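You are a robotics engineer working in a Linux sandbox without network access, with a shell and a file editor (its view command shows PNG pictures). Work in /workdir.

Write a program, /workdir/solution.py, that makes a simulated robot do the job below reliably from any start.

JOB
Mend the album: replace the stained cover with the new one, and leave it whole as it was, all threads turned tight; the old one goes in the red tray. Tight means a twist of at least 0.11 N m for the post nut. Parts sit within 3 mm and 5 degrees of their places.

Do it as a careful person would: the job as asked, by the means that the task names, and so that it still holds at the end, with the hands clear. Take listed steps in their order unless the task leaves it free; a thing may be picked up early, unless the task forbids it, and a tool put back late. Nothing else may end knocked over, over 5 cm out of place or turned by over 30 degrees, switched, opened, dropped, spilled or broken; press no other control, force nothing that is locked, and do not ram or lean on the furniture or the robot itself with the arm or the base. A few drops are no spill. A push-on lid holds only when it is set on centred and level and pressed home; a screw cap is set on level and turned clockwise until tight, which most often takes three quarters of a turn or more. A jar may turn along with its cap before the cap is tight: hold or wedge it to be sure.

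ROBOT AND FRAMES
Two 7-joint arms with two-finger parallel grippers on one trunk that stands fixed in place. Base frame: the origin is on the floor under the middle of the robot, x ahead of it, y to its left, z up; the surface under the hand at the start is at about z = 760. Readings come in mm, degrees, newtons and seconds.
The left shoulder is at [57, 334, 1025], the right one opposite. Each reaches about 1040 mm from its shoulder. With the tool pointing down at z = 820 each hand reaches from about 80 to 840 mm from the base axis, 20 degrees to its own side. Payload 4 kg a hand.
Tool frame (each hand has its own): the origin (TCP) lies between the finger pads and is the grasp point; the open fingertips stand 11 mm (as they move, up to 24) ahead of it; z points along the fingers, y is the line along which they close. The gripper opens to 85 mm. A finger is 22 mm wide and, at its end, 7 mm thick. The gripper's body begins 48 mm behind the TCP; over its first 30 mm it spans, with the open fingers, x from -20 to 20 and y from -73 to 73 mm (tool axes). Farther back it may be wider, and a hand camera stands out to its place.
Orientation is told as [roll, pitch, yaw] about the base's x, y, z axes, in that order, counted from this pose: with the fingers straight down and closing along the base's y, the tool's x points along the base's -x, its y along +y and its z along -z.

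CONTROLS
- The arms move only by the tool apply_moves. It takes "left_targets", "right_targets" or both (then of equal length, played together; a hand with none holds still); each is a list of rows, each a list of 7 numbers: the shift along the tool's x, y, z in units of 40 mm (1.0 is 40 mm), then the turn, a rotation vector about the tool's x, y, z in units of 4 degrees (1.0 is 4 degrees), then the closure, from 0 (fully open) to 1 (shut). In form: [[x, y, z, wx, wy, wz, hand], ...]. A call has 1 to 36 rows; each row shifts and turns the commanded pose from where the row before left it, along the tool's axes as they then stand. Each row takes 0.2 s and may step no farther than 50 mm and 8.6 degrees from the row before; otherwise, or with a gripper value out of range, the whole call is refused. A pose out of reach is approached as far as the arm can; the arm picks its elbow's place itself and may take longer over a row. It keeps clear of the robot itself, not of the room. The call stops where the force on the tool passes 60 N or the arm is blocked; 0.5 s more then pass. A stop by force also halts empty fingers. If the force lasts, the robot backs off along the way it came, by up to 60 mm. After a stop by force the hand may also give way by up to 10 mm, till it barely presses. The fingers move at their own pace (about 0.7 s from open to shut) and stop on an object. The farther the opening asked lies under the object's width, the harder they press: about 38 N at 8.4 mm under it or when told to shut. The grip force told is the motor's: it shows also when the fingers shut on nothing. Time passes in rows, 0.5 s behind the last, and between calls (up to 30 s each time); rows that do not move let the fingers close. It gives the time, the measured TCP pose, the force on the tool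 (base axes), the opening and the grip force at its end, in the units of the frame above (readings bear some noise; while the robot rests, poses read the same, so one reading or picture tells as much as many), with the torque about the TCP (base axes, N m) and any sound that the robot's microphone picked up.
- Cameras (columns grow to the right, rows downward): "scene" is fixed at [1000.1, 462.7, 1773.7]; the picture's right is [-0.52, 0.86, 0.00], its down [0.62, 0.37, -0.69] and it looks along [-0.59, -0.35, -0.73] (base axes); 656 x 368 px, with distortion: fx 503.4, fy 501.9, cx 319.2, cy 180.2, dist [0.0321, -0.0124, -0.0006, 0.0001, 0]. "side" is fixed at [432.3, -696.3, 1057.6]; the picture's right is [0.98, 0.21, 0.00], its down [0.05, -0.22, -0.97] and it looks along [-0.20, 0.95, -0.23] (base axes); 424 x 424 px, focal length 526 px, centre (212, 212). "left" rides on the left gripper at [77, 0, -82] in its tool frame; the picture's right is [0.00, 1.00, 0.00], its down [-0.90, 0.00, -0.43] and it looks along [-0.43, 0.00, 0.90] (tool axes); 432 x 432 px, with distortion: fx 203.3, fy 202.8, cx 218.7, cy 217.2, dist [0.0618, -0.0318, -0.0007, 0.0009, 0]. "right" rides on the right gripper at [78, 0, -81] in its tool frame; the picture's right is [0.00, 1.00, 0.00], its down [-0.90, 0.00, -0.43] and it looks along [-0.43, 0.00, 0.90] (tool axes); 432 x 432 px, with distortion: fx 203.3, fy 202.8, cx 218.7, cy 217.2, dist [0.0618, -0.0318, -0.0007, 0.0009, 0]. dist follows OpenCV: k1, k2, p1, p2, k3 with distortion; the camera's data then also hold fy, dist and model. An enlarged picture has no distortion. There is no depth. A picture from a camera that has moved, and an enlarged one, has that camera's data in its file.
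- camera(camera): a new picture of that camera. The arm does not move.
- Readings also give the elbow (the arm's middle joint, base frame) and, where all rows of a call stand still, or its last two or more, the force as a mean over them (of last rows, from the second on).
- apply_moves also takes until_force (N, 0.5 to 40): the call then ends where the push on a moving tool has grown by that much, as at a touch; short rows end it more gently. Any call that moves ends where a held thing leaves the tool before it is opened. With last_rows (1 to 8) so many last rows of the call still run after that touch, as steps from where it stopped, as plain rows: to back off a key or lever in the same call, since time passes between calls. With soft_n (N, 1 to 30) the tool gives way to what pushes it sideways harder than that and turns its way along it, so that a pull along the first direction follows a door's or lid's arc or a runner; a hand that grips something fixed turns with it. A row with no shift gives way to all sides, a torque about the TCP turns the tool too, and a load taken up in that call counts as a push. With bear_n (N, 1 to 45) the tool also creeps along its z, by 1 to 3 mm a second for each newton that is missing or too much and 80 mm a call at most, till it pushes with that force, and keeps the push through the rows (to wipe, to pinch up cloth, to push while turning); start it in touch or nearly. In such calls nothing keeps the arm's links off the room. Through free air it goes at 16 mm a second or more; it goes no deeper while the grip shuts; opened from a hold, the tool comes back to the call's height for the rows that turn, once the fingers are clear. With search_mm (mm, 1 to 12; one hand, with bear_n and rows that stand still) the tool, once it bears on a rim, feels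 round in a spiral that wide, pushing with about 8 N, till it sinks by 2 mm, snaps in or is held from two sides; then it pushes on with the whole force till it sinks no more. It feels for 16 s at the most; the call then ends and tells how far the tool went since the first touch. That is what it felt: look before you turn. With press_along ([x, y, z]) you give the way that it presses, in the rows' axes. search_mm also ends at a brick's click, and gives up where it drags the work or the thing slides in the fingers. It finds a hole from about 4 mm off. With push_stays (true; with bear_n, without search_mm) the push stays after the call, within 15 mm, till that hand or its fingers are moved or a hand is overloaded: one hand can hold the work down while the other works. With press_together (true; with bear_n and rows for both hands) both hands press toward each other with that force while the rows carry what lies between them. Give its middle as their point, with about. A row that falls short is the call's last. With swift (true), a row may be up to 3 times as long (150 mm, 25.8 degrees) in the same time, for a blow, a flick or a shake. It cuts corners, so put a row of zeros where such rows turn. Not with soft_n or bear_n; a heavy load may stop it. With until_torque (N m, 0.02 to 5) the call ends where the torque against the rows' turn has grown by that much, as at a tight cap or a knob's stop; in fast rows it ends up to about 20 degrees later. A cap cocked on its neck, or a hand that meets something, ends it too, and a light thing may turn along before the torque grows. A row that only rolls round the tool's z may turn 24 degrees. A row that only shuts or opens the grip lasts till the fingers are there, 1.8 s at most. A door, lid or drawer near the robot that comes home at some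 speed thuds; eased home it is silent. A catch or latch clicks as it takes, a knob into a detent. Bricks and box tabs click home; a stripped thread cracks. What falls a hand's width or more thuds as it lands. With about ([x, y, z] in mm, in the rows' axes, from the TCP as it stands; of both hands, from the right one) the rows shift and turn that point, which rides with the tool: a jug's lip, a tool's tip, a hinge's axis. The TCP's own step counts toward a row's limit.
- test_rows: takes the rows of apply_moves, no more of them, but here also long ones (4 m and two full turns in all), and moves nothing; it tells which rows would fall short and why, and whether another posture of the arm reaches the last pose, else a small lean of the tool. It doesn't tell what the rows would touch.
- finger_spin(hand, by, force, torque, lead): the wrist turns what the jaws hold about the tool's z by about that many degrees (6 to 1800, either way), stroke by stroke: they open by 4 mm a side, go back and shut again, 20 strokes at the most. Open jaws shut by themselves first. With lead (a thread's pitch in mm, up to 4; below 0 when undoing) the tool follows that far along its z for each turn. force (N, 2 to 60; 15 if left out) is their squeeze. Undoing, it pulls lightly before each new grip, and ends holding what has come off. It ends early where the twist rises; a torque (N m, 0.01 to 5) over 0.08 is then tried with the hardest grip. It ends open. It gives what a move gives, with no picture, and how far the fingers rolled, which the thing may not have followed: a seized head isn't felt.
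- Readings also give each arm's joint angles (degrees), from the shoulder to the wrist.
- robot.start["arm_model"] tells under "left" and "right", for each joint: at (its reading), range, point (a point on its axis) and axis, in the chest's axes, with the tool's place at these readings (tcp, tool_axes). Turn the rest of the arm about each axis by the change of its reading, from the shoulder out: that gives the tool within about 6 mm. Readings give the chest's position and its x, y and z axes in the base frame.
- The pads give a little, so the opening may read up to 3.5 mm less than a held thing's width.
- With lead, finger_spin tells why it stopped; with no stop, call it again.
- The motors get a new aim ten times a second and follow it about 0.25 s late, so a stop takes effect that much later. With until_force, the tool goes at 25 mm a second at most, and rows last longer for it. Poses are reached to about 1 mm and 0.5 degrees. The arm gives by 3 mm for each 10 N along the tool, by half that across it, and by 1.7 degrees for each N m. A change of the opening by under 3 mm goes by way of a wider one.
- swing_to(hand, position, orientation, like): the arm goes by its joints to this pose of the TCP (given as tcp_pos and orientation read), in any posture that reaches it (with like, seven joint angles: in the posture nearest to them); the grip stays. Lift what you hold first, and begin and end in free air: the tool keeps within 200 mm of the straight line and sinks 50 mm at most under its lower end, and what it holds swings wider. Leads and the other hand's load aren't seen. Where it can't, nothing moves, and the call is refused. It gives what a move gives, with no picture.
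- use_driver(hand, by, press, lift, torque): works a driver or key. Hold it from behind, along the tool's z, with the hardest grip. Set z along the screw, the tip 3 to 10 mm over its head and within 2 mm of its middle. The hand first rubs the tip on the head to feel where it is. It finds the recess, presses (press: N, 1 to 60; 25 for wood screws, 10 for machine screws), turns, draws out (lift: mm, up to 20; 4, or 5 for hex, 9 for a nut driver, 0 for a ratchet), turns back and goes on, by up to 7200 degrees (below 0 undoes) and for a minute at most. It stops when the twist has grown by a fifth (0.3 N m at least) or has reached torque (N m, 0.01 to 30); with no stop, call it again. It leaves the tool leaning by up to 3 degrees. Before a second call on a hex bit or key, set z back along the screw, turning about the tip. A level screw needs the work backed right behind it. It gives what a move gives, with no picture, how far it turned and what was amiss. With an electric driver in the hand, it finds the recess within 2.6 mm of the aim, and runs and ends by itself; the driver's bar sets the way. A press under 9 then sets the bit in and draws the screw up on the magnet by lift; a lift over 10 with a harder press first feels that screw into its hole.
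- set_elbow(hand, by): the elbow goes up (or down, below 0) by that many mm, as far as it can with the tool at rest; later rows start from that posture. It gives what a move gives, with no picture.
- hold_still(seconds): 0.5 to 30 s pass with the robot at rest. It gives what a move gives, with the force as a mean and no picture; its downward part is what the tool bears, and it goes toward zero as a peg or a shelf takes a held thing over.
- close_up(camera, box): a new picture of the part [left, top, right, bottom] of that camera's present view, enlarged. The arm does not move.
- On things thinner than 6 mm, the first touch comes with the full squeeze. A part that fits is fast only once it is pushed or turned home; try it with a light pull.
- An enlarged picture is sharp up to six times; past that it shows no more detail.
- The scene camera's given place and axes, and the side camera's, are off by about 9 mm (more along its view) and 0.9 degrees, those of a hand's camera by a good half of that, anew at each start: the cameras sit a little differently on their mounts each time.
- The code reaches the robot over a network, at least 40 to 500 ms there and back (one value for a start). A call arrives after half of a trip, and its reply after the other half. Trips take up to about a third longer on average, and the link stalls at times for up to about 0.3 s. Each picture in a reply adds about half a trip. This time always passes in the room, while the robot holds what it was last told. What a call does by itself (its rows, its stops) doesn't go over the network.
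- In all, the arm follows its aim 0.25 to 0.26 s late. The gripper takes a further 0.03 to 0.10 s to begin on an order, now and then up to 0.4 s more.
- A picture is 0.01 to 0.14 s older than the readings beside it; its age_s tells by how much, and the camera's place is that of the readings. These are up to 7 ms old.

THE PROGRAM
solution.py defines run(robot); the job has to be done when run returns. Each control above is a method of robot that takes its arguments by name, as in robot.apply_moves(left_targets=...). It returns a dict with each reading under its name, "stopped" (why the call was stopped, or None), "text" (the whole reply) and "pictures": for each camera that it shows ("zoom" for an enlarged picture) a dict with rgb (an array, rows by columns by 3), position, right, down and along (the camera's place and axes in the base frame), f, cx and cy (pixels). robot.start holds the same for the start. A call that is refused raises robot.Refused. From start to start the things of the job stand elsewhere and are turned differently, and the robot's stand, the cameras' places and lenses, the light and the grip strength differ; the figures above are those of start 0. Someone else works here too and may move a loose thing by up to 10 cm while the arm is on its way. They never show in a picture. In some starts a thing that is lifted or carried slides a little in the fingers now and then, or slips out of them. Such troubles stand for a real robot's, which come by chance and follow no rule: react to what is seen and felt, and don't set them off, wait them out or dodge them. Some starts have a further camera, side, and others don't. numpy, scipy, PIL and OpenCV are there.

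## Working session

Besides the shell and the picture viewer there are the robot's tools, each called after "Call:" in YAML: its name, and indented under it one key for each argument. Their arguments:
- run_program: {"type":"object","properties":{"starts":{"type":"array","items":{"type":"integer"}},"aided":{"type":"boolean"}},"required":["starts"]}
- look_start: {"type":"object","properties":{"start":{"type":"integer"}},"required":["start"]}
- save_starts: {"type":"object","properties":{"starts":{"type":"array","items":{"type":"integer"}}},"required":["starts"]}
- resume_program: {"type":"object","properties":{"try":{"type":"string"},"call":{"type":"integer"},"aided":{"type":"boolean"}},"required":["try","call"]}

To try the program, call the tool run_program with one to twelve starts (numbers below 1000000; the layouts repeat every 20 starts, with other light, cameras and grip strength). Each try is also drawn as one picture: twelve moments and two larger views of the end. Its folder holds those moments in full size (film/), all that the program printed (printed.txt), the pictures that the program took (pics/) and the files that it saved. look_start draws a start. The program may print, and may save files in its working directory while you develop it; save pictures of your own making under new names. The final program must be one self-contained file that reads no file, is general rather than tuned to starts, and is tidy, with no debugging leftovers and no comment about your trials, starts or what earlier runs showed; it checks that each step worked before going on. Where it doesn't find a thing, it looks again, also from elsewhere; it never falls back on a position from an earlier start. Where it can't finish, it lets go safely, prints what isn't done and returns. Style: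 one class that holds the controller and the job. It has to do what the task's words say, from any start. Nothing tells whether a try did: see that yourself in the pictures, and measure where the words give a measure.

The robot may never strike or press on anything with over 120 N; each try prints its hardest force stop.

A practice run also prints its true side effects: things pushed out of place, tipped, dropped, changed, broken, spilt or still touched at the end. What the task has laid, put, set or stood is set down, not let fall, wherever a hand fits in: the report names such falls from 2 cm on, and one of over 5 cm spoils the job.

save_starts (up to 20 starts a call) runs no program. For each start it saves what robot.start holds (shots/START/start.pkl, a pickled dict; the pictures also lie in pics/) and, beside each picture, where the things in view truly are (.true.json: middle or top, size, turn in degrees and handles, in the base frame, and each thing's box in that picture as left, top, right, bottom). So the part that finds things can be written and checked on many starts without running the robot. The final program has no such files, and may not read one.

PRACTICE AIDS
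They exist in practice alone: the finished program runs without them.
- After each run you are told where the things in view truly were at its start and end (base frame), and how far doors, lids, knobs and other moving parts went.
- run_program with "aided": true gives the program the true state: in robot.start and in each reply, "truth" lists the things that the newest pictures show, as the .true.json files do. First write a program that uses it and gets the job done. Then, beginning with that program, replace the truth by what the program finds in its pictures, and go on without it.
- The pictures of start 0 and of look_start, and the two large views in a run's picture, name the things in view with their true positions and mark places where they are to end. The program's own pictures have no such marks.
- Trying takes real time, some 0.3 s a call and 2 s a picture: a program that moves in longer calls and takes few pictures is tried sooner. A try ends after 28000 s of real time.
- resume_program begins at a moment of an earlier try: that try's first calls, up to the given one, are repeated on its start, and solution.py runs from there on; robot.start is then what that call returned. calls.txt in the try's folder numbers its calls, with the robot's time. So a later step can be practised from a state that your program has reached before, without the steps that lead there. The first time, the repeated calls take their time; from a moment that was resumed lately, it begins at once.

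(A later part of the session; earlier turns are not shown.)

```bash
cd /workdir && cat vis.py
```

```text
"""Mend a post-bound album: swap its stained cover for the new one.

The left hand does the work and finds everything with its own camera. A pose is a 4 x 4 frame,
a place is [x, y, z, roll, pitch, yaw], all in mm and degrees. A part's frame has its origin on
the part's underside, midway between the post holes, x along the spine and z up. The hand's
frame is the tool's, turned so that z points up the wrist and x away from the camera.
"""
import itertools
from types import SimpleNamespace

import cv2
import numpy as np
from scipy.optimize import least_squares
from scipy.spatial.transform import Rotation

X, Y, Z, ROLL, PITCH, YAW = range(6)
STEP, RIM, FLANK, LINE, HUE = range(5)   # edges: of a block, of a hole, of a round side, printed, of a red area

FLIP = np.diag([-1.0, 1.0, -1.0])   # between the tool's axes and the hand's
TIP = 24.0                          # the fingertips below the TCP
POST_X = 42.0                       # the posts, from the middle of the spine
PAGES_TOP, BAR_TOP, STRIP_TOP, THREAD_TOP, POST_TOP = 22.0, 33.0, 39.0, 45.0, 48.0
TRAY_FLOOR = 4.0


def frame(x=0.0, y=0.0, z=0.0, roll=0.0, pitch=0.0, yaw=0.0):
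    pose = np.eye(4)
    pose[:3, :3] = Rotation.from_euler("xyz", [roll, pitch, yaw], degrees=True).as_matrix()
    pose[:3, 3] = x, y, z
    return pose


def place_of(pose, yaw_near=0.0):
    """The place of a pose, its yaw within half a turn of the given one."""
    pitch = np.degrees(np.arcsin(np.clip(-pose[2, 0], -1, 1)))
    roll, yaw = np.degrees(np.arctan2([pose[2, 1], pose[1, 0]], [pose[2, 2], pose[0, 0]]))
    return np.array([*pose[:3, 3], roll, pitch, yaw_near + wrap(yaw - yaw_near)])


def to_base(pose, points):
    return np.asarray(points, float) @ pose[:3, :3].T + pose[:3, 3]


def to_local(pose, points):
    return (np.asarray(points, float) - pose[:3, 3]) @ pose[:3, :3]


def moved(pose, x=0.0, y=0.0, z=0.0):
    """A pose shifted along the base's axes."""
    return frame(x, y, z) @ pose


def facing(pose, yaw):
    """The level pose at the same point with this yaw."""
    return frame(*pose[:3, 3], yaw=yaw)


def heading(pose):
    return place_of(pose)[YAW]


def lean(pose):
    return np.degrees(np.arccos(np.clip(pose[2, 2], -1, 1)))


def wrap(angle, period=360.0):
    return (angle + period / 2) % period - period / 2


def apart(a, b):
    """The distance of two poses, seen from above."""
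    return np.linalg.norm(a[:2, 3] - b[:2, 3])


def ramp(value, low, high):
    return np.clip((value - low) / (high - low), 0, 1)


def grid(*axes):
    return np.array(list(itertools.product(*axes)), float)


def path(corners, z, kind=STEP):
    """Edge samples as rows of point, tangent, the side (up or down) of their face, and kind."""
    samples = []
    for a, b in zip(corners, corners[1:]):
        length = np.hypot(*np.subtract(b, a))
        tangent = np.subtract(b, a) / length
        samples += [[*(a + tangent * s), z, *tangent, 0, 1, kind]
                    for s in np.linspace(2.5, length - 2.5, max(5, int(length / 4)))]
    return np.array(samples)


def rectangle(x0, x1, y0, y1, z, kind=STEP):
    return path([(x0, y0), (x1, y0), (x1, y1), (x0, y1), (x0, y0)], z, kind)


def ring(x, radius, z, count=16, side=1, kind=RIM):
    turns = np.arange(count) * 2 * np.pi / count
    return np.array([[x + radius * c, radius * s, z, -s, c, 0, side, kind]
                     for c, s in zip(np.cos(turns), np.sin(turns))])


def flanks(x, radius, z0, z1):
    """The two outlines of an upright cylinder; in place of a side they carry their radius."""
    return np.array([[x, 0, z, 0, 0, 1, r, FLANK] for z in np.linspace(z0, z1, 8) for r in (-radius, radius)])


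def post(x, foot):
    """A post that shows from the height foot upward."""
    return np.vstack([flanks(x, 3, foot + 2, POST_TOP - 2.5), ring(x, 3, POST_TOP - 2), ring(x, 2, POST_TOP)])


def holes(radius, z):
    return np.vstack([ring(-POST_X, radius, z), ring(POST_X, radius, z)])


# A part is known by its edges, and by patches (colour, weight, x0, x1, y0, y1) at the height face
# whose weighted mean colours sum to more than likeness. Its boxes are what the hand must miss, its
# doubt is how far each axis may be off from the last sight of it. The fingers close on its width
# with the TCP hold above its underside, at one of the offsets along x and one of the turns.
COVER_EDGES = np.vstack([rectangle(-64.4, 64.4, -87.3, -23.2, 3, LINE),
                         path([(-75, -12), (-75, -97.6), (75, -97.6), (75, -12)], 2.7),
                         path([(75, -12), (75, 12), (-75, 12), (-75, -12)], 10.4)])
COVER_PATCHES = [("blue", 0.6, -72, 72, -96, -14), ("blue", -0.6, -84, 84, -107, 14),
                 ("red", 0.15, -73, 73, -11, 11), ("blue", -0.3, -73, 73, -10, 12)]
COVER = dict(boxes=[(-75, 75, -98, 12, 0, 3), (-75, 75, -12, 12, 0, 11)], face=5, period=360,
             doubt=(6, 6, 1, 0, 0, 4), width=24.8, hold=28.5, offsets=(0, 15, -15, 30, -30, 45, -45), turns=(0,))
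NUT = SimpleNamespace(
    edges=np.vstack([ring(0, 10.73, 12.9, 48, 1, STEP), ring(0, 10.73, 2.9, 48, -1, STEP), flanks(0, 10.8, 4, 12),
                     ring(0, 3.35, 13, 24), ring(0, 3.35, 0, 24, -1), ring(0, 8, 0, 24, -1)]),
    patches=[("brass", 1.3, -8, 8, -8, 8), ("brass", -1.3, -22, 22, -22, 22)], likeness=0.25,
    boxes=[(-11, 11, -11, 11, 0, 13)], face=10, period=0,
    doubt=(3, 3, 2, 0, 0, 0), width=21.2, hold=26.0, offsets=(0,), turns=range(0, 180, 15))
PARTS = {
    "new cover": SimpleNamespace(
        edges=np.vstack([COVER_EDGES, holes(4.15, 11)]),
        patches=COVER_PATCHES + [("blue", 0.4, -45, 15, -80, -35)], likeness=0.45, **COVER),
    "stained cover": SimpleNamespace(
        edges=COVER_EDGES,
        patches=COVER_PATCHES + [("light", 0.2, -45, 15, -80, -35), ("blue", -0.7, -45, 15, -80, -35),
                                 ("blue", 0.3, 48, 72, -94, -16), ("blue", 0.2, -72, -60, -94, -16)],
        likeness=0.38, **COVER),
    "album": SimpleNamespace(
        edges=np.vstack([rectangle(-71, 71, -94, 10.2, PAGES_TOP),
                         post(-POST_X, PAGES_TOP), post(POST_X, PAGES_TOP)]),
        patches=[("light", 2.0, -71, 71, -94, 10), ("light", -2.0, -84, 84, -107, 23),
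                 ("brass", 0.5, -48, -36, -6, 6), ("brass", 0.5, 36, 48, -6, 6)], likeness=0.3,
        boxes=[(-75, 75, -98, 12, 0, PAGES_TOP)] + [(x - 3, x + 3, -3, 3, 0, POST_TOP) for x in (-POST_X, POST_X)],
        face=PAGES_TOP, period=360, doubt=(7, 7, 0, 0, 0, 4)),
    "strip": SimpleNamespace(
        edges=np.vstack([rectangle(-62, 62, -9, 9, 5.2), holes(3.44, 5)]),
        patches=[("wood", 1.6, -61, 61, -8, 8), ("wood", -1.6, -72, 72, -18, 18)], likeness=0.25,
        boxes=[(-62, 62, -9, 9, 0, 6)], face=6, period=180,
        doubt=(4, 4, 1, 0, 0, 3), width=18.0, hold=25.2, offsets=(0, 15, -15, 30, -30, 45, -45), turns=(0,)),
    "near nut": NUT,
    "far nut": NUT,
    "tray": SimpleNamespace(
        edges=np.vstack([path([(-84, -75), (84, -75)], 20, HUE), path([(95, -64), (95, 64)], 20, HUE),
                         path([(84, 75), (-84, 75)], 20, HUE), path([(-95, 64), (-95, -64)], 20, HUE)]),
        patches=[("red", 2.6, -96, 96, -76, 76), ("red", -1.1, -76, 76, -56, 56),
                 ("red", -1.0, -120, 120, -100, 100)], likeness=0.45,
        boxes=[(-95, 95, -75, 75, 0, TRAY_FLOOR), (-95, 95, -75, -71, 0, 22), (-95, 95, 71, 75, 0, 22),
               (-95, -91, -75, 75, 0, 22), (91, 95, -75, 75, 0, 22)],
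        face=18, period=180, doubt=(7, 7, 0, 0, 0, 3)),
    "cover rest": SimpleNamespace(
        boxes=[(-54, -44, -88, 2, 0, 12), (44, 54, -88, 2, 0, 12), (-54, 54, -49, -37, 0, 12)]),
}


def corners_of(part):
    return np.vstack([grid(box[0:2], box[2:4], box[4:6]) for box in part.boxes])


def middle_of(part):
    corners = corners_of(part)
    return (corners.min(0) + corners.max(0)) / 2


def camera_of(picture):
    camera = frame(*picture["position"])
    camera[:3, :3] = Rotation.from_matrix(np.transpose([picture[k] for k in ("right", "down", "along")])).as_matrix()
    return camera


def make_view(picture, mount, hand, opening, load):
    """A picture with its camera, the hand, and the load as its pose in the hand and its part."""
    return SimpleNamespace(rgb=picture["rgb"].astype(np.float32) / 255, camera=camera_of(picture) @ mount,
                           focal=picture["f"], centre=np.array([picture["cx"], picture["cy"]]) - 0.5,
                           hand=hand, opening=opening, load=load, filtered={})


def project(view, points):
    local = to_local(view.camera, points)
    return view.focal * local[..., :2] / np.maximum(local[..., 2:], 1) + view.centre


def in_sight(view, points):
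    """Which points lie in the picture and are hidden neither by the gripper nor by its load."""
    pixels = project(view, points)
    seen = ((pixels > 2) & (pixels < np.array(view.rgb.shape[1::-1]) - 3)).all(-1)
    eye = to_local(view.hand, view.camera[:3, 3])
    ray = to_local(view.hand, points) - eye
    for x, lowest, gap in ((-12, -TIP, view.opening / 2), (12, -TIP, view.opening / 2),
                           (-20, 12, view.opening / 2), (-20, 42, 0)):
        reach = (x - eye[X]) / np.maximum(ray[..., X], 1e-6)
        hit = eye + ray * reach[..., None]
        seen &= ~((reach < 1) & (hit[..., Z] > lowest - 1) & (abs(hit[..., Y]) > gap - 1.5))
    if view.load is not None:
        in_hand, part = view.load
        eye, ray = to_local(in_hand, eye), ray @ in_hand[:3, :3]
        hit = eye + ray * ((part.face - eye[Z]) / np.minimum(ray[..., Z], -1e-6))[..., None]
        x0, x1, y0, y1 = np.add(part.boxes[0][:4], [-6, 6, -4, 4])
        seen &= ~((x0 < hit[..., X]) & (hit[..., X] < x1) & (y0 < hit[..., Y]) & (hit[..., Y] < y1))
    return seen


def colours_at(view, points):
    """How much (0 to 1) of each colour the picture shows at a sheet of points; nil out of sight."""
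    rgb = cv2.remap(cv2.GaussianBlur(view.rgb, (0, 0), 0.7), project(view, points).astype(np.float32),
                    None, cv2.INTER_LINEAR)
    r, g, b = np.moveaxis(rgb, -1, 0)
    dark, bright = np.percentile(view.rgb[::4, ::4, 1], [35, 99])
    dark = min(dark, 0.45 * bright)
    light = ramp((g - dark) / (bright - dark), 0.22, 0.42)
    red, warmth = ramp((r - g) / (r + g + 0.08), 0.15, 0.21), (r - b) / (r + b + 0.08)
    seen = in_sight(view, points)
    table_warmth = np.median(warmth[seen & (light == 0)]) if np.any(seen & (light == 0)) else 0
    colours = {"blue": ramp(-warmth, 0.06, 0.14), "red": red, "light": light,
               "brass": ramp((g - b) / (g + b + 0.2), 0.18, 0.3), "wood": light * ramp(warmth, 0.04, 0.1) * (1 - red),
               "bare": (abs(warmth - table_warmth) < 0.1) & (light < 0.8)}
    return {name: (share * seen).astype(np.float32) for name, share in colours.items()}


def sheet(x0, x1, y0, y1, z, grain):
    x, y = np.mgrid[x0:x1 + grain:grain, y0:y1 + grain:grain]
    return np.stack([x, y, np.full(x.shape, z)], -1)


def likeness(view, part, pose):
    return sum(weight * colours_at(view, to_base(pose, sheet(*area, part.face, 2.0)))[colour].mean()
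               for colour, weight, *area in part.patches)


def rough_poses(view, part, near, reach):
    """Level poses, as high as near and within reach of it, where the colours are like the part's."""
    size = 1.35 * np.abs([patch[2:] for patch in part.patches]).max()
    grain, (x, y, z) = (1.5 if part is NUT else 3.0), near[:3, 3]
    points = sheet(x - reach - size, x + reach + size, y - reach - size, y + reach + size, z + part.face, grain)
    colours = colours_at(view, points)
    half = int(size / grain)
    offsets = sheet(-half, half, -half, half, 0, 1) * grain
    best, best_yaw = np.full(points.shape[:2], -1.0), np.zeros(points.shape[:2])
    for yaw in np.arange(-part.period / 2, part.period / 2 + 1, 5.0):
        u, v, _ = np.moveaxis(to_local(frame(yaw=yaw), offsets), -1, 0)
        kernels = {}
        for colour, weight, x0, x1, y0, y1 in part.patches:
            inside = ((x0 <= u) & (u <= x1) & (y0 <= v) & (v <= y1)).astype(np.float32)
            kernels[colour] = kernels.get(colour, 0) + inside * (weight / inside.sum())
        score = sum(cv2.filter2D(colours[colour], -1, kernel, borderType=cv2.BORDER_CONSTANT)
                    for colour, kernel in kernels.items())
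        best_yaw[score > best] = yaw
        best = np.maximum(best, score)
    best[np.linalg.norm(points[..., :2] - (x, y), axis=-1) > reach] = -1
    found = []
    while best.max() > part.likeness and len(found) < 4:
        top = np.unravel_index(best.argmax(), best.shape)
        found.append(frame(*points[top][:2], z, yaw=best_yaw[top]))
        best[np.linalg.norm(points - points[top], axis=-1) < size / 2] = -1
    return found


def facing_edges(view, edges, pose):
    """The edge samples that face the camera, with the flanks moved out to the outline."""
    side, kind = edges[:, 6], edges[:, 7]
    to_eye = to_local(pose, view.camera[:3, 3]) - edges[:, :3]
    to_eye /= np.linalg.norm(to_eye, axis=1, keepdims=True)
    sideways = np.cross(edges[:, 3:6], to_eye)
    aslant = np.linalg.norm(sideways, axis=1) + 1e-9
    moved = edges.copy()
    moved[:, :3] += sideways * ((kind == FLANK) * side / aslant)[:, None]
    return moved[np.where(kind == FLANK, aslant > 0.25,
                          (side * to_eye[:, Z] > 0.15) | (kind == STEP) & (sideways[:, Z] < -0.15))]


def visible_edges(view, edges, pose):
    """The model's edges that this view shows: points in the part, normals in the picture, kinds."""
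    edges = facing_edges(view, edges, pose)
    edges = edges[in_sight(view, to_base(pose, edges[:, :3]))]
    along = (project(view, to_base(pose, edges[:, :3] + 0.1 * edges[:, 3:6]))
             - project(view, to_base(pose, edges[:, :3])))
    return edges[:, :3], along[:, ::-1] * [1, -1] / (np.linalg.norm(along, axis=1, keepdims=True) + 1e-9), edges[:, 7]


def edge_image(view, kind, blur):
    """For each pixel, the quadratic form that tells an edge's strength from its normal."""
    if (kind, blur) not in view.filtered:
        red, green = view.rgb[..., [0, 0]], view.rgb[..., [1, 1]]
        image = (red - green) / (red + green + 0.08) if kind == HUE else view.rgb
        gy, gx = np.gradient(cv2.GaussianBlur(image, (0, 0), blur) * blur, axis=(0, 1))
        if kind == LINE:
            (rxy, rxx), ryy = np.gradient(gx[..., 0] * blur), np.gradient(gy[..., 0] * blur, axis=0)
            view.filtered[kind, blur] = -2 * np.dstack([rxx, 2 * rxy, ryy])
        else:
            view.filtered[kind, blur] = np.dstack([(gx * gx).sum(2), 2 * (gx * gy).sum(2), (gy * gy).sum(2)])
    return view.filtered[kind, blur]


def edge_strength(view, pixels, normals, kinds, blur):
    """How clearly (0 to 1) an edge with each sample's normal runs through each of its pixels."""
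    kinds = np.where(kinds < LINE, STEP, kinds)
    form = np.c_[normals[:, 0] ** 2, normals.prod(1), normals[:, 1] ** 2][:, None]
    strength = np.zeros(pixels.shape[:2])
    for kind in np.unique(kinds):
        rows = kinds == kind
        values = cv2.remap(edge_image(view, kind, blur), pixels[rows].astype(np.float32), None, cv2.INTER_CUBIC)
        strength[rows] = np.maximum((values * form[rows]).sum(2), 0) ** (1 if kind == LINE else 0.5)
    return strength / (strength + 0.04)


def search(views, edges, pose, spreads):
    """The pose with the clearest edges, by ever narrower random samples about the best so far."""
    random = np.random.default_rng(0)
    best = random.normal(0, spreads, (40, 6))
    best -= best.mean(0)
    for _ in range(12):
        changes = random.multivariate_normal(best.mean(0), 1.2 * np.cov(best.T), 400)
        turns = Rotation.from_euler("xyz", changes[:, 3:], degrees=True).as_matrix()
        score = -0.002 * np.sum((changes / np.maximum(spreads, 1e-3)) ** 2, axis=1)
        for view in views:
            points, normals, kind = visible_edges(view, edges, pose @ frame(*best.mean(0)))
            if len(points):
                pixels = project(view, to_base(pose, (turns @ points.T).transpose(2, 0, 1) + changes[:, :3]))
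                blur = float(np.clip(round(np.median(pixels.std(1)) / 3), 1, 4))
                score += edge_strength(view, pixels, normals, kind, blur).mean(0) / len(views)
        best = changes[np.argsort(score)[-30:]]
    return pose @ frame(*best[-1])


def match(view, edges, pose, window):
    """For each visible edge sample, the strongest edge within window pixels across it."""
    points, normals, kind = visible_edges(view, edges, pose)
    if not len(points):
        return points, normals, normals, kind
    pixels = project(view, to_base(pose, points))
    offsets = np.arange(-window, window + 0.25, 0.5)
    strength = edge_strength(view, pixels[:, None] + offsets[:, None] * normals[:, None], normals, kind, 1.0)
    peak = (strength * (1 - 0.15 * (offsets / window) ** 2)).argmax(1)
    inner = np.clip(peak, 1, len(offsets) - 2)
    a, b, c = [strength[np.arange(len(inner)), inner + k] for k in (-1, 0, 1)]
    shift = offsets[inner] + np.clip(0.25 * (a - c) / np.minimum(a - 2 * b + c, -1e-6), -0.5, 0.5)
    return points, normals, pixels + shift[:, None] * normals, b * ((peak == inner) & (b > 0.15))


def solve(views, matches, pose, spreads, camera_spreads=(0,) * 6):
    """Least squares for the pose and for an error that all the views' cameras share."""
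    spreads = np.r_[spreads, camera_spreads].astype(float)
    free = np.flatnonzero(spreads)

    def unpack(values):
        change = np.zeros(12)
        change[free] = values
        return pose @ frame(*change[:6]), frame(*change[6:])

    def misses(values):
        tried, error = unpack(values)
        found = [0.3 * values / spreads[free]]
        for view, (points, normals, pixels, weight) in zip(views, matches):
            lens = SimpleNamespace(camera=view.camera @ error, focal=view.focal, centre=view.centre)
            found.append(np.sum((project(lens, to_base(tried, points)) - pixels) * normals, axis=1) * weight)
        return np.concatenate(found)

    start = np.zeros(len(free))
    if any(camera_spreads):
        start = least_squares(misses, start).x
    return unpack(least_squares(misses, start, loss="cauchy", f_scale=0.4, max_nfev=30).x)


def agreement(view, edges, pose):
    """The share of the visible edges that the picture bears out; nil when few are visible."""
    points, _, pixels, weight = match(view, edges, pose, 3.0)
    if len(points) <= 0.3 * len(facing_edges(view, edges, pose)):
        return 0.0
    miss = np.linalg.norm(project(view, to_base(pose, points)) - pixels, axis=1)
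    scale = view.focal / np.linalg.norm(pose[:3, 3] - view.camera[:3, 3])
    return float(np.mean((weight > 0.15) & (miss < max(1.0, 0.3 * scale))))


def fit(views, edges, pose, spreads):
    """The pose that fits the views, and how well. Spreads tell how far each axis may be off."""
    found = []
    for start in (pose, search(views, edges, pose, spreads)):
        for window in (4.0, 3.0, 2.0):
            start, _ = solve(views, [match(view, edges, start, window) for view in views], start, spreads)
        found.append((start, np.mean([agreement(view, edges, start) for view in views])))
    return max(found, key=lambda result: result[1])
```

```bash
cd /workdir && cat job.py | head -420
```

```text
TABLE_GUESS = 760.0
SHOULDER, REACH = np.array([57.0, 334.0]), 700.0
OUTLOOKS = [(450, 50), (420, 230), (420, -130), (560, 100), (330, 20)]
STROKE_CW, STROKE_CCW = -20.0, 268.0   # the yaws between which the wrist turns a nut
TIGHT = 0.18                           # N m, with a margin over the twist that the job asks for
TRIES = 6
SEATS = {"album": frame(), "stained cover": frame(z=PAGES_TOP), "new cover": frame(z=PAGES_TOP),
         "strip": frame(z=BAR_TOP), "near nut": frame(-POST_X, 0, STRIP_TOP), "far nut": frame(POST_X, 0, STRIP_TOP)}
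IN_TRAY = frame(0, 35, TRAY_FLOOR)


def finger_points(opening):
    """Points, in the hand's frame, that fill the two fingers."""
    gap = opening / 2
    return np.array([[x, side * (gap + share * (7 if height < 7 else 10.5 + 0.43 * height)), height - TIP]
                     for x, side, share, height in grid(np.linspace(-11, 11, 5), (-1, 1), np.linspace(0, 1, 5),
                                                        (0, 7, 14, 21, 28, 35, 45))])


class AlbumMender:
    """The controller and the job. A step that goes wrong raises RuntimeError and is tried afresh."""

    def __init__(self, robot):
        self.robot = robot
        self.table = TABLE_GUESS
        self.poses = {}         # where each part was last known to be
        self.homes = {}         # where a part in the hand can be set down
        self.top = "stained cover"   # the layer by which the album is recognised
        self.load, self.in_hand = None, None
        self.closure = 0.0
        self.read(robot.start)
        self.mount = np.eye(4)  # how the camera truly sits, against what it reports
        self.lens = make_view(robot.start["pictures"]["left"], self.mount, self.hand, 0, None)
        self.eye = np.linalg.inv(self.hand) @ self.lens.camera

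    # ----- moving -----

    def read(self, reply):
        self.reply = reply
        self.hand = frame(*reply["left_tcp_pos"], *reply["left_orientation"])
        self.aim = place_of(self.hand, 170 - reply["left_joint angles"][6])
        if self.load:
            self.poses[self.load] = self.hand @ self.in_hand

    def rows_to(self, place, step=30.0):
        """Rows from the aim to a place, which becomes the aim."""
        change = place - self.aim
        count = int(np.ceil(max(np.linalg.norm(change[:3]) / step, abs(change[3:]).sum() / 8.2, 1e-9)))
        rows = []
        for _ in range(count):
            move = np.linalg.inv(frame(*self.aim)) @ frame(*(self.aim + change / count))
            self.aim = self.aim + change / count
            turn = Rotation.from_matrix(move[:3, :3]).as_rotvec(degrees=True)
            rows.append([*(FLIP @ move[:3, 3] / 40), *(FLIP @ turn / 4), self.closure])
        return rows

    def rows_up(self, by, step=30.0):
        return self.rows_to(self.aim + [0, 0, by, 0, 0, 0], step)

    def pause(self, count):
        return [[0, 0, 0, 0, 0, 0, self.closure]] * count

    def play(self, rows, **options):
        """Play rows; tell whether they ended at a touch or twist that the options were set for."""
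        for first in range(0, len(rows), 36):
            self.read(self.robot.apply_moves(left_targets=np.array(rows[first:first + 36]).tolist(), **options))
            stopped = self.reply["stopped"]
            if self.load and ("left the tool" in str(stopped)
                              or self.reply["left_opening"] < PARTS[self.load].width - 6):
                name, self.load = self.load, None
                raise RuntimeError(f"the {name} slipped out of the fingers")
            if stopped and ("until_force" in options or "until_torque" in options):
                return True
            if stopped:
                raise RuntimeError(stopped)
        return False

    def set_opening(self, opening):
        """Move the fingers to an opening; 0 is the full grip."""
        self.closure = float(np.clip(0.99 - opening / 88.5, 0, 1)) if opening else 1.0
        self.play(self.pause(1))

    def twist(self, yaw, rate=24.0, **options):
        """Roll the hand about its own axis to a yaw, by rate degrees a row."""
        turn = yaw - self.aim[YAW]
        count = int(abs(turn) / rate) + 1
        return self.play([[0, 0, 0, 0, 0, -turn / count / 4, self.closure]] * count, **options)

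    def safe_height(self):
        """The TCP's height at which the hand and its load pass over everything."""
        if not self.load:
            return self.table + 100
        lowest = to_base(self.poses[self.load], corners_of(PARTS[self.load]))[:, Z].min()
        return self.table + POST_TOP + 10 + self.hand[Z, 3] - lowest

    def travel(self, target):
        """Go to a pose by way of the safe height; below that height, feel the way."""
        place, safe = place_of(target, 135), self.safe_height()
        above = place.copy()
        above[Z] = max(place[Z], safe)
        rows = self.rows_up(safe - self.aim[Z], 15) if self.aim[Z] < safe - 1 else []
        self.play(rows + self.rows_to(above) + self.pause(2))
        if place[Z] < safe - 1 and self.play(self.rows_to(place, 5) + self.pause(1), until_force=4):
            raise RuntimeError("something is in the hand's way")

    def settle(self, target, tolerance):
        """Correct the hand's pose until the fingertips are within tolerance of their aim."""
        for _ in range(10):
            error = place_of(target, self.aim[YAW]) - self.aim
            miss = to_base(target, [0, 0, -TIP]) - to_base(self.hand, [0, 0, -TIP])
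            if np.linalg.norm(miss[:2]) < tolerance and abs(miss[Z]) < 0.8 and abs(error[3:]).max() < 0.4:
                return
            error[3:] *= abs(error[3:]) > 0.25
            self.play(self.rows_to(self.aim + error * (0.7 if np.linalg.norm(miss) < 1.5 else 1)) + self.pause(1))
        if np.linalg.norm(miss) > 2:
            raise RuntimeError("the hand does not reach its place")

    def feel_down(self, depth, slow):
        """Go straight down, the last part slowly; tell whether that ended at a touch."""
        fast = self.rows_up(slow - depth, 5) if depth > slow else []
        return self.play(fast + self.rows_up(-min(depth, slow), 2), until_force=2.5)

    def release(self, name):
        """Open the fingers just clear of a part and lift them off it."""
        self.load = None
        self.set_opening(PARTS[name].width + 8)
        self.play(self.rows_up(max(self.safe_height() - self.aim[Z], 0), 15) + self.pause(1))

    # ----- seeing -----

    def look(self, points=None):
        """A view from where the hand is, enlarged to hold the points."""
        size = len(self.lens.rgb)
        side, corner = size, np.zeros(2)
        if points is not None:
            self.lens.camera = self.hand @ self.eye @ self.mount
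            pixels = project(self.lens, points).clip(0, size)
            side = int(np.clip(np.ptp(pixels, axis=0).max() + 24, size / 6, size))
            corner = np.clip((pixels.min(0) + pixels.max(0) - side) / 2, 0, size - side)
        left, top = corner.astype(int).tolist()
        picture = self.robot.close_up(camera="left", box=[left, top, left + side, top + side])["pictures"]["zoom"]
        hand = camera_of(picture) @ np.linalg.inv(self.eye)
        load = (self.in_hand, PARTS[self.load]) if self.load else None
        return make_view(picture, self.mount, hand, self.reply["left_opening"], load)

    def look_at(self, name, pose):
        return self.look(to_base(pose, corners_of(PARTS[name])))

    def stand_over(self, point, yaw, height=0.0, aside=0.0):
        """Bring the camera above a point, the TCP at a height over the table or else at the safe one."""
        z = max(self.table + height, self.safe_height())
        ahead = -self.eye[X, 3] - 0.2 * (z + self.eye[Z, 3] - point[Z])
        offset = to_base(frame(*point, yaw=yaw), [ahead, aside, 0])[:2] - SHOULDER
        offset *= min(1, np.sqrt(REACH ** 2 - (z - self.table) ** 2) / np.linalg.norm(offset))
        self.travel(frame(*(SHOULDER + offset), z, yaw=yaw))

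    def stand_over_part(self, name, pose, height=0.0, aside=0.0):
        yaw = self.aim[YAW] if PARTS[name] is NUT else heading(pose)
        self.stand_over(to_base(pose, middle_of(PARTS[name])), yaw, height, aside)

    def survey(self, x, y):
        """A view of the table from high up."""
        if not self.load:
            self.set_opening(85)
        self.travel(frame(x, y, self.table + 320))
        return self.look()

    def recognise(self, name):
        """Whether a picture from here shows the part about where it should be; if so, note its pose."""
        part = PARTS[name]
        pose, agreed = fit([self.look_at(name, self.poses[name])], part.edges, self.poses[name], part.doubt)
        if agreed > 0.65:
            self.poses[name] = pose
        return agreed > 0.65

    def sightings(self, name):
        """Rough poses of a part, from one outlook after another."""
        last = self.poses.get(name)
        for x, y in OUTLOOKS:
            near, reach = ((x, y), 330) if last is None else (last[:2, 3], 200)
            poses = rough_poses(self.survey(x, y), PARTS[name], frame(*near, self.table + 10), reach)
            yield from [pose for pose in poses if np.linalg.norm(pose[:2, 3] - SHOULDER) < REACH + 60][:2]

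    def examine(self, name, guess):
        """Whether two close views show the part near a guess, however it lies; if so, note its pose."""
        part, views = PARTS[name], []
        if not self.load:
            self.set_opening(85)
        guess = frame(*guess[:2, 3], self.table, yaw=heading(guess))
        region = to_base(guess, corners_of(part) + np.sign(corners_of(part) - middle_of(part)) * [50, 50, 0])
        for aside in (-95, -25) if self.load else (-35, 35):
            self.stand_over_part(name, guess, 150, aside)
            views.append(self.look(region))
        grounded = name in ("album", "tray")
        spreads = np.add(part.doubt, 0 if grounded else (1, 1, 5, 6, 6, 0))
        found = [fit(views, part.edges, pose, spreads)
                 for height in ([0] if grounded else [2, 14, 26, 38])
                 for pose in rough_poses(views[0], part, moved(guess, z=height), 110)[:2]]
        others = [pose[:3, 3] for other, pose in self.poses.items() if other != name]
        found = [result for result in found if all(np.linalg.norm(result[0][:3, 3] - point) > 8 for point in others)]
        pose, agreed = max(found, key=lambda result: result[1], default=(None, 0))
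        if agreed < 0.55:
            return False
        level, level_agreed = fit(views, part.edges, facing(pose, heading(pose)), part.doubt)
        pose = level if level_agreed > agreed - 0.05 else pose
        if part.period == 180 and abs(wrap(heading(pose) - heading(self.poses.get(name, frame())))) > 90:
            pose = pose @ frame(yaw=180)
        self.poses[name] = pose
        return True

    def find(self, name):
        """Look for a part where it should be, then round about there, then all over the table."""
        if name in self.poses:
            self.stand_over_part(name, self.poses[name])
            if self.recognise(name):
                return
            print(f"The {name} is not where it was; looking for it.")
            if self.examine(name, self.poses[name]):
                return
        if not any(self.examine(name, guess) for guess in self.sightings(name)):
            raise RuntimeError(f"the {name} is nowhere to be seen")

    def on_album(self, name):
        """Whether the part was last seen with the posts through it."""
        holes_at = [[0, 0, 0]] if PARTS[name] is NUT else [[-POST_X, 0, 0], [POST_X, 0, 0]]
        off = to_local(self.poses["album"] @ SEATS[name], to_base(self.poses[name], holes_at)) - holes_at
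        return bool(np.all(abs(off - [0, 0, 3]) < [5, 5, 6]))

    def move_album(self, pose):
        """Note a new pose of the album, and with it of the strip and nuts that ride on it."""
        album = frame(*pose[:2, 3], self.table, yaw=heading(pose))
        for name in ("strip", "near nut", "far nut"):
            if name not in self.poses:
                self.poses[name] = album @ SEATS[name]
            elif self.on_album(name):
                self.poses[name] = album @ np.linalg.inv(self.poses["album"]) @ self.poses[name]
        self.poses["album"], self.poses[self.top] = album, album @ SEATS[self.top]

    def find_album(self):
        album = self.poses["album"]
        self.find(self.top)
        seen, self.poses["album"] = self.poses[self.top], album
        self.move_album(seen)

    def sight_posts(self, pose, offsets, foot):
        """The exact pose of posts at these offsets from a pose on the table, showing from foot up."""
        edges = np.vstack([post(x, foot) for x in offsets])
        spreads = (1.5, 1.5, 0, 0, 0, 1.5 if len(offsets) > 1 else 0)
        pose, agreed = fit([self.look(to_base(pose, edges[:, :3]))], edges, pose, spreads)
        if agreed < 0.55:
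            raise RuntimeError("the posts do not show where they should be")
        return pose

    def sight_load(self):
        """See how the load lies in the fingers."""
        part = PARTS[self.load]
        view = self.look_at(self.load, self.poses[self.load])
        view.load = None
        spreads = np.array((2, 0.7, 1.5, 0, 0, 0) if part is NUT else (3, 1, 2, 2, 3, 1.5))
        for scale in (1, 3):
            pose, agreed = fit([view], part.edges, self.poses[self.load], scale * spreads)
            if agreed > 0.65:
                self.poses[self.load], self.in_hand = pose, np.linalg.inv(view.hand) @ pose
                return
        raise RuntimeError(f"the {self.load} lies askew in the fingers")

    def free_spot(self, name):
        """A pose on bare table near the album, with room for a part and the fingers round it."""
        grain, half = 4.0, 18
        front = min(to_base(self.poses[other], corners_of(PARTS[other]))[:, X].min()
                    for other in ("album", "tray", "cover rest") if other in self.poses)
        points = sheet(front, 760, -400, 560, self.table, grain)
        from_album = abs(to_local(self.poses["album"], points) - middle_of(PARTS["album"]))
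        bare = colours_at(self.survey(*OUTLOOKS[0]), points)["bare"] * np.any(from_album[..., :2] > (90, 70), axis=-1)
        room = cv2.distanceTransform(np.pad(bare, 1).astype(np.uint8), cv2.DIST_L2, 5)[1:-1, 1:-1] * grain
        room[np.linalg.norm(points[..., :2] - SHOULDER, axis=-1) > REACH + 10] = 0
        way = np.linalg.norm(points - self.poses["album"][:3, 3], axis=-1)
        length, width, _ = corners_of(PARTS[name]).max(0)
        options = []
        for yaw in range(-30, 150, 15):
            u, v, _ = np.moveaxis(abs(to_local(frame(yaw=yaw), sheet(-half, half, -half, half, 0, 1) * grain)), -1, 0)
            shape = ((u <= length) & (v <= width) | (u <= 12) & (v <= width + 20)).astype(np.uint8)
            margin = cv2.erode(room, shape, borderType=cv2.BORDER_CONSTANT, borderValue=0)
            score = np.where(margin > 0, np.minimum(margin, 18) - 0.04 * way, -np.inf)
            best = np.unravel_index(score.argmax(), score.shape)
            options.append((score[best], frame(*points[best], yaw=yaw)))
        score, pose = max(options, key=lambda option: option[0])
        if score == -np.inf:
            raise RuntimeError(f"there is no free place for the {name}")
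        return pose

    # ----- handling -----

    def clearance(self, points, name):
        """How far to the side the points stay from all parts but one, and whether above the table."""
        gaps = [20.0 if points[:, Z].min() > self.table - 0.5 else -20.0]
        for other, pose in self.poses.items():
            x, y, z = to_local(pose, points).T
            for x0, x1, y0, y1, _, top in PARTS[other].boxes if other != name else []:
                gaps += np.max([x0 - x, x - x1, y0 - y, y - y1], axis=0)[z < top - 0.5].tolist()
        return min(gaps)

    def best_grasp(self, name, pose):
        """The clearance, the part's pose as turned for it, and the hand's pose in the part."""
        part = PARTS[name]
        fingers = finger_points(part.width + 8)
        options = [(pose @ frame(yaw=turn), frame(offset, 0, part.hold)) for turn in part.turns for offset in part.offsets]
        return max([(min(self.clearance(to_base(turned @ grasp, fingers), name), 4), turned, grasp)
                    for turned, grasp in options], key=lambda option: option[0])

    def approach(self, name, grasp):
        """Bring the open fingers down round a part, looking once more from just above it."""
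        self.set_opening(PARTS[name].width + 8)
        self.travel(moved(self.poses[name] @ grasp, z=18))
        if not self.recognise(name):
            raise RuntimeError(f"the {name} is no longer under the hand")
        target = self.poses[name] @ grasp
        self.settle(moved(target, z=15), 0.8)
        if self.feel_down(self.aim[Z] - target[Z, 3], 8) and self.aim[Z] - target[Z, 3] > 2.5:
            raise RuntimeError(f"the fingers do not get down beside the {name}")

    def grip(self, name):
        self.set_opening(0)
        if abs(self.reply["left_opening"] - PARTS[name].width) > 2.5:
            raise RuntimeError(f"the fingers have not caught the {name}")

    def lift(self, name, in_hand):
        """Take the gripped part as the load and raise it slowly, as it may be on the posts."""
        self.load, self.in_hand = name, in_hand
        self.poses[name] = self.hand @ in_hand
        if name == self.top:
            self.top = "album"
        self.play(self.rows_up(max(self.safe_height() - self.aim[Z], 0), 7) + self.pause(1))

    def pick(self, name):
        _, self.poses[name], grasp = self.best_grasp(name, self.poses[name])
        self.approach(name, grasp)
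        self.grip(name)
        in_hand = np.linalg.inv(self.hand) @ self.poses[name]
        self.lift(name, frame(in_hand[X, 3], 0, in_hand[Z, 3]))

    def set_down(self):
        """Lay the load at its home."""
        name = self.load
        target = self.homes[name] @ np.linalg.inv(self.in_hand)
        above = moved(target, z=POST_TOP + 10 + self.table - self.homes[name][Z, 3])
        self.travel(above)
        self.settle(above, 1.5)
        self.feel_down(self.aim[Z] - target[Z, 3] + 6, 12)
        self.release(name)

    def let_go(self):
        """After trouble: set down what is held, at its home or else right here, and lift the hand."""
        for way in (self.set_down, self.set_down_here):
            try:
                if self.load:
                    way()
            except (RuntimeError, self.robot.Refused) as trouble:
                print(f"While setting down: {trouble}.")
        if self.closure == 1:
            self.load = None
            self.set_opening(self.reply["left_opening"] + 8)
        self.play(self.rows_up(max(self.safe_height() - self.aim[Z], 0), 10) + self.pause(1))

    def set_down_here(self):
        self.feel_down(self.aim[Z] - self.table - TIP, 60)
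        self.release(self.load)

    def lower_on_posts(self, seat):
        """Bring the load's holes over the post tips and lower it until it touches or reaches its seat."""
        above = frame(*seat[:2, 3], self.table + POST_TOP + 3, yaw=heading(seat))
        self.travel(moved(above, z=7) @ np.linalg.inv(self.in_hand))
        self.sight_load()
        self.settle(above @ np.linalg.inv(self.in_hand), 0.3)
        self.feel_down(self.poses[self.load][Z, 3] - seat[Z, 3] + 3, 40)

    def nut_height(self, name):
        return self.poses[name][Z, 3] - self.table

    def centre_on(self, name):
        """See the nut between the open fingers, and centre them on it."""
        if not self.recognise(name):
            raise RuntimeError(f"the {name} is no longer between the fingers")
        self.settle(moved(facing(self.poses[name], self.aim[YAW]), z=NUT.hold), 0.6)

    def is_threaded(self):
        """Whether a light pull on the gripped nut meets the album's weight; if so, ease it back."""
        self.play(self.rows_up(5, 2.5) + self.pause(6))
        threaded = self.reply["left_mean force"][Z] < -1.2
        if threaded:
            self.play(self.rows_up(-4.5, 1.5))
        return threaded

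    def unscrew(self, name):
        """Turn a nut off its post, stroke by stroke, and lift it."""
        self.poses[name] = facing(self.poses[name], STROKE_CW)
        self.approach(name, frame(z=NUT.hold))
        for _ in range(14):
            self.centre_on(name)
            in_hand = frame(*to_local(self.hand, self.poses[name][:3, 3]) * [1, 0, 1])
            self.grip(name)
            if self.nut_height(name) < STRIP_TOP + 0.6:
                self.twist(self.aim[YAW] + 30, 6, bear_n=9)
            self.twist(STROKE_CCW)
            if self.nut_height(name) > THREAD_TOP - 2 and not self.is_threaded():
                self.lift(name, in_hand)
                return
            self.set_opening(NUT.width + 8)
            self.twist(STROKE_CW)
        raise RuntimeError(f"the {name} does not come off")

    def start_nut(self, name):
        """Seat the held nut on its post and turn it onto the thread; tell whether it took."""
        self.find_album()
        spot = facing(self.poses["album"] @ frame(SEATS[name][X, 3]), STROKE_CCW - 60)
        self.stand_over(spot[:3, 3] + [0, 0, POST_TOP], STROKE_CCW - 60)
        self.lower_on_posts(moved(self.sight_posts(spot, [0], STRIP_TOP), z=THREAD_TOP))
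        axis = (FLIP @ self.in_hand[:3, 3]).tolist()
```

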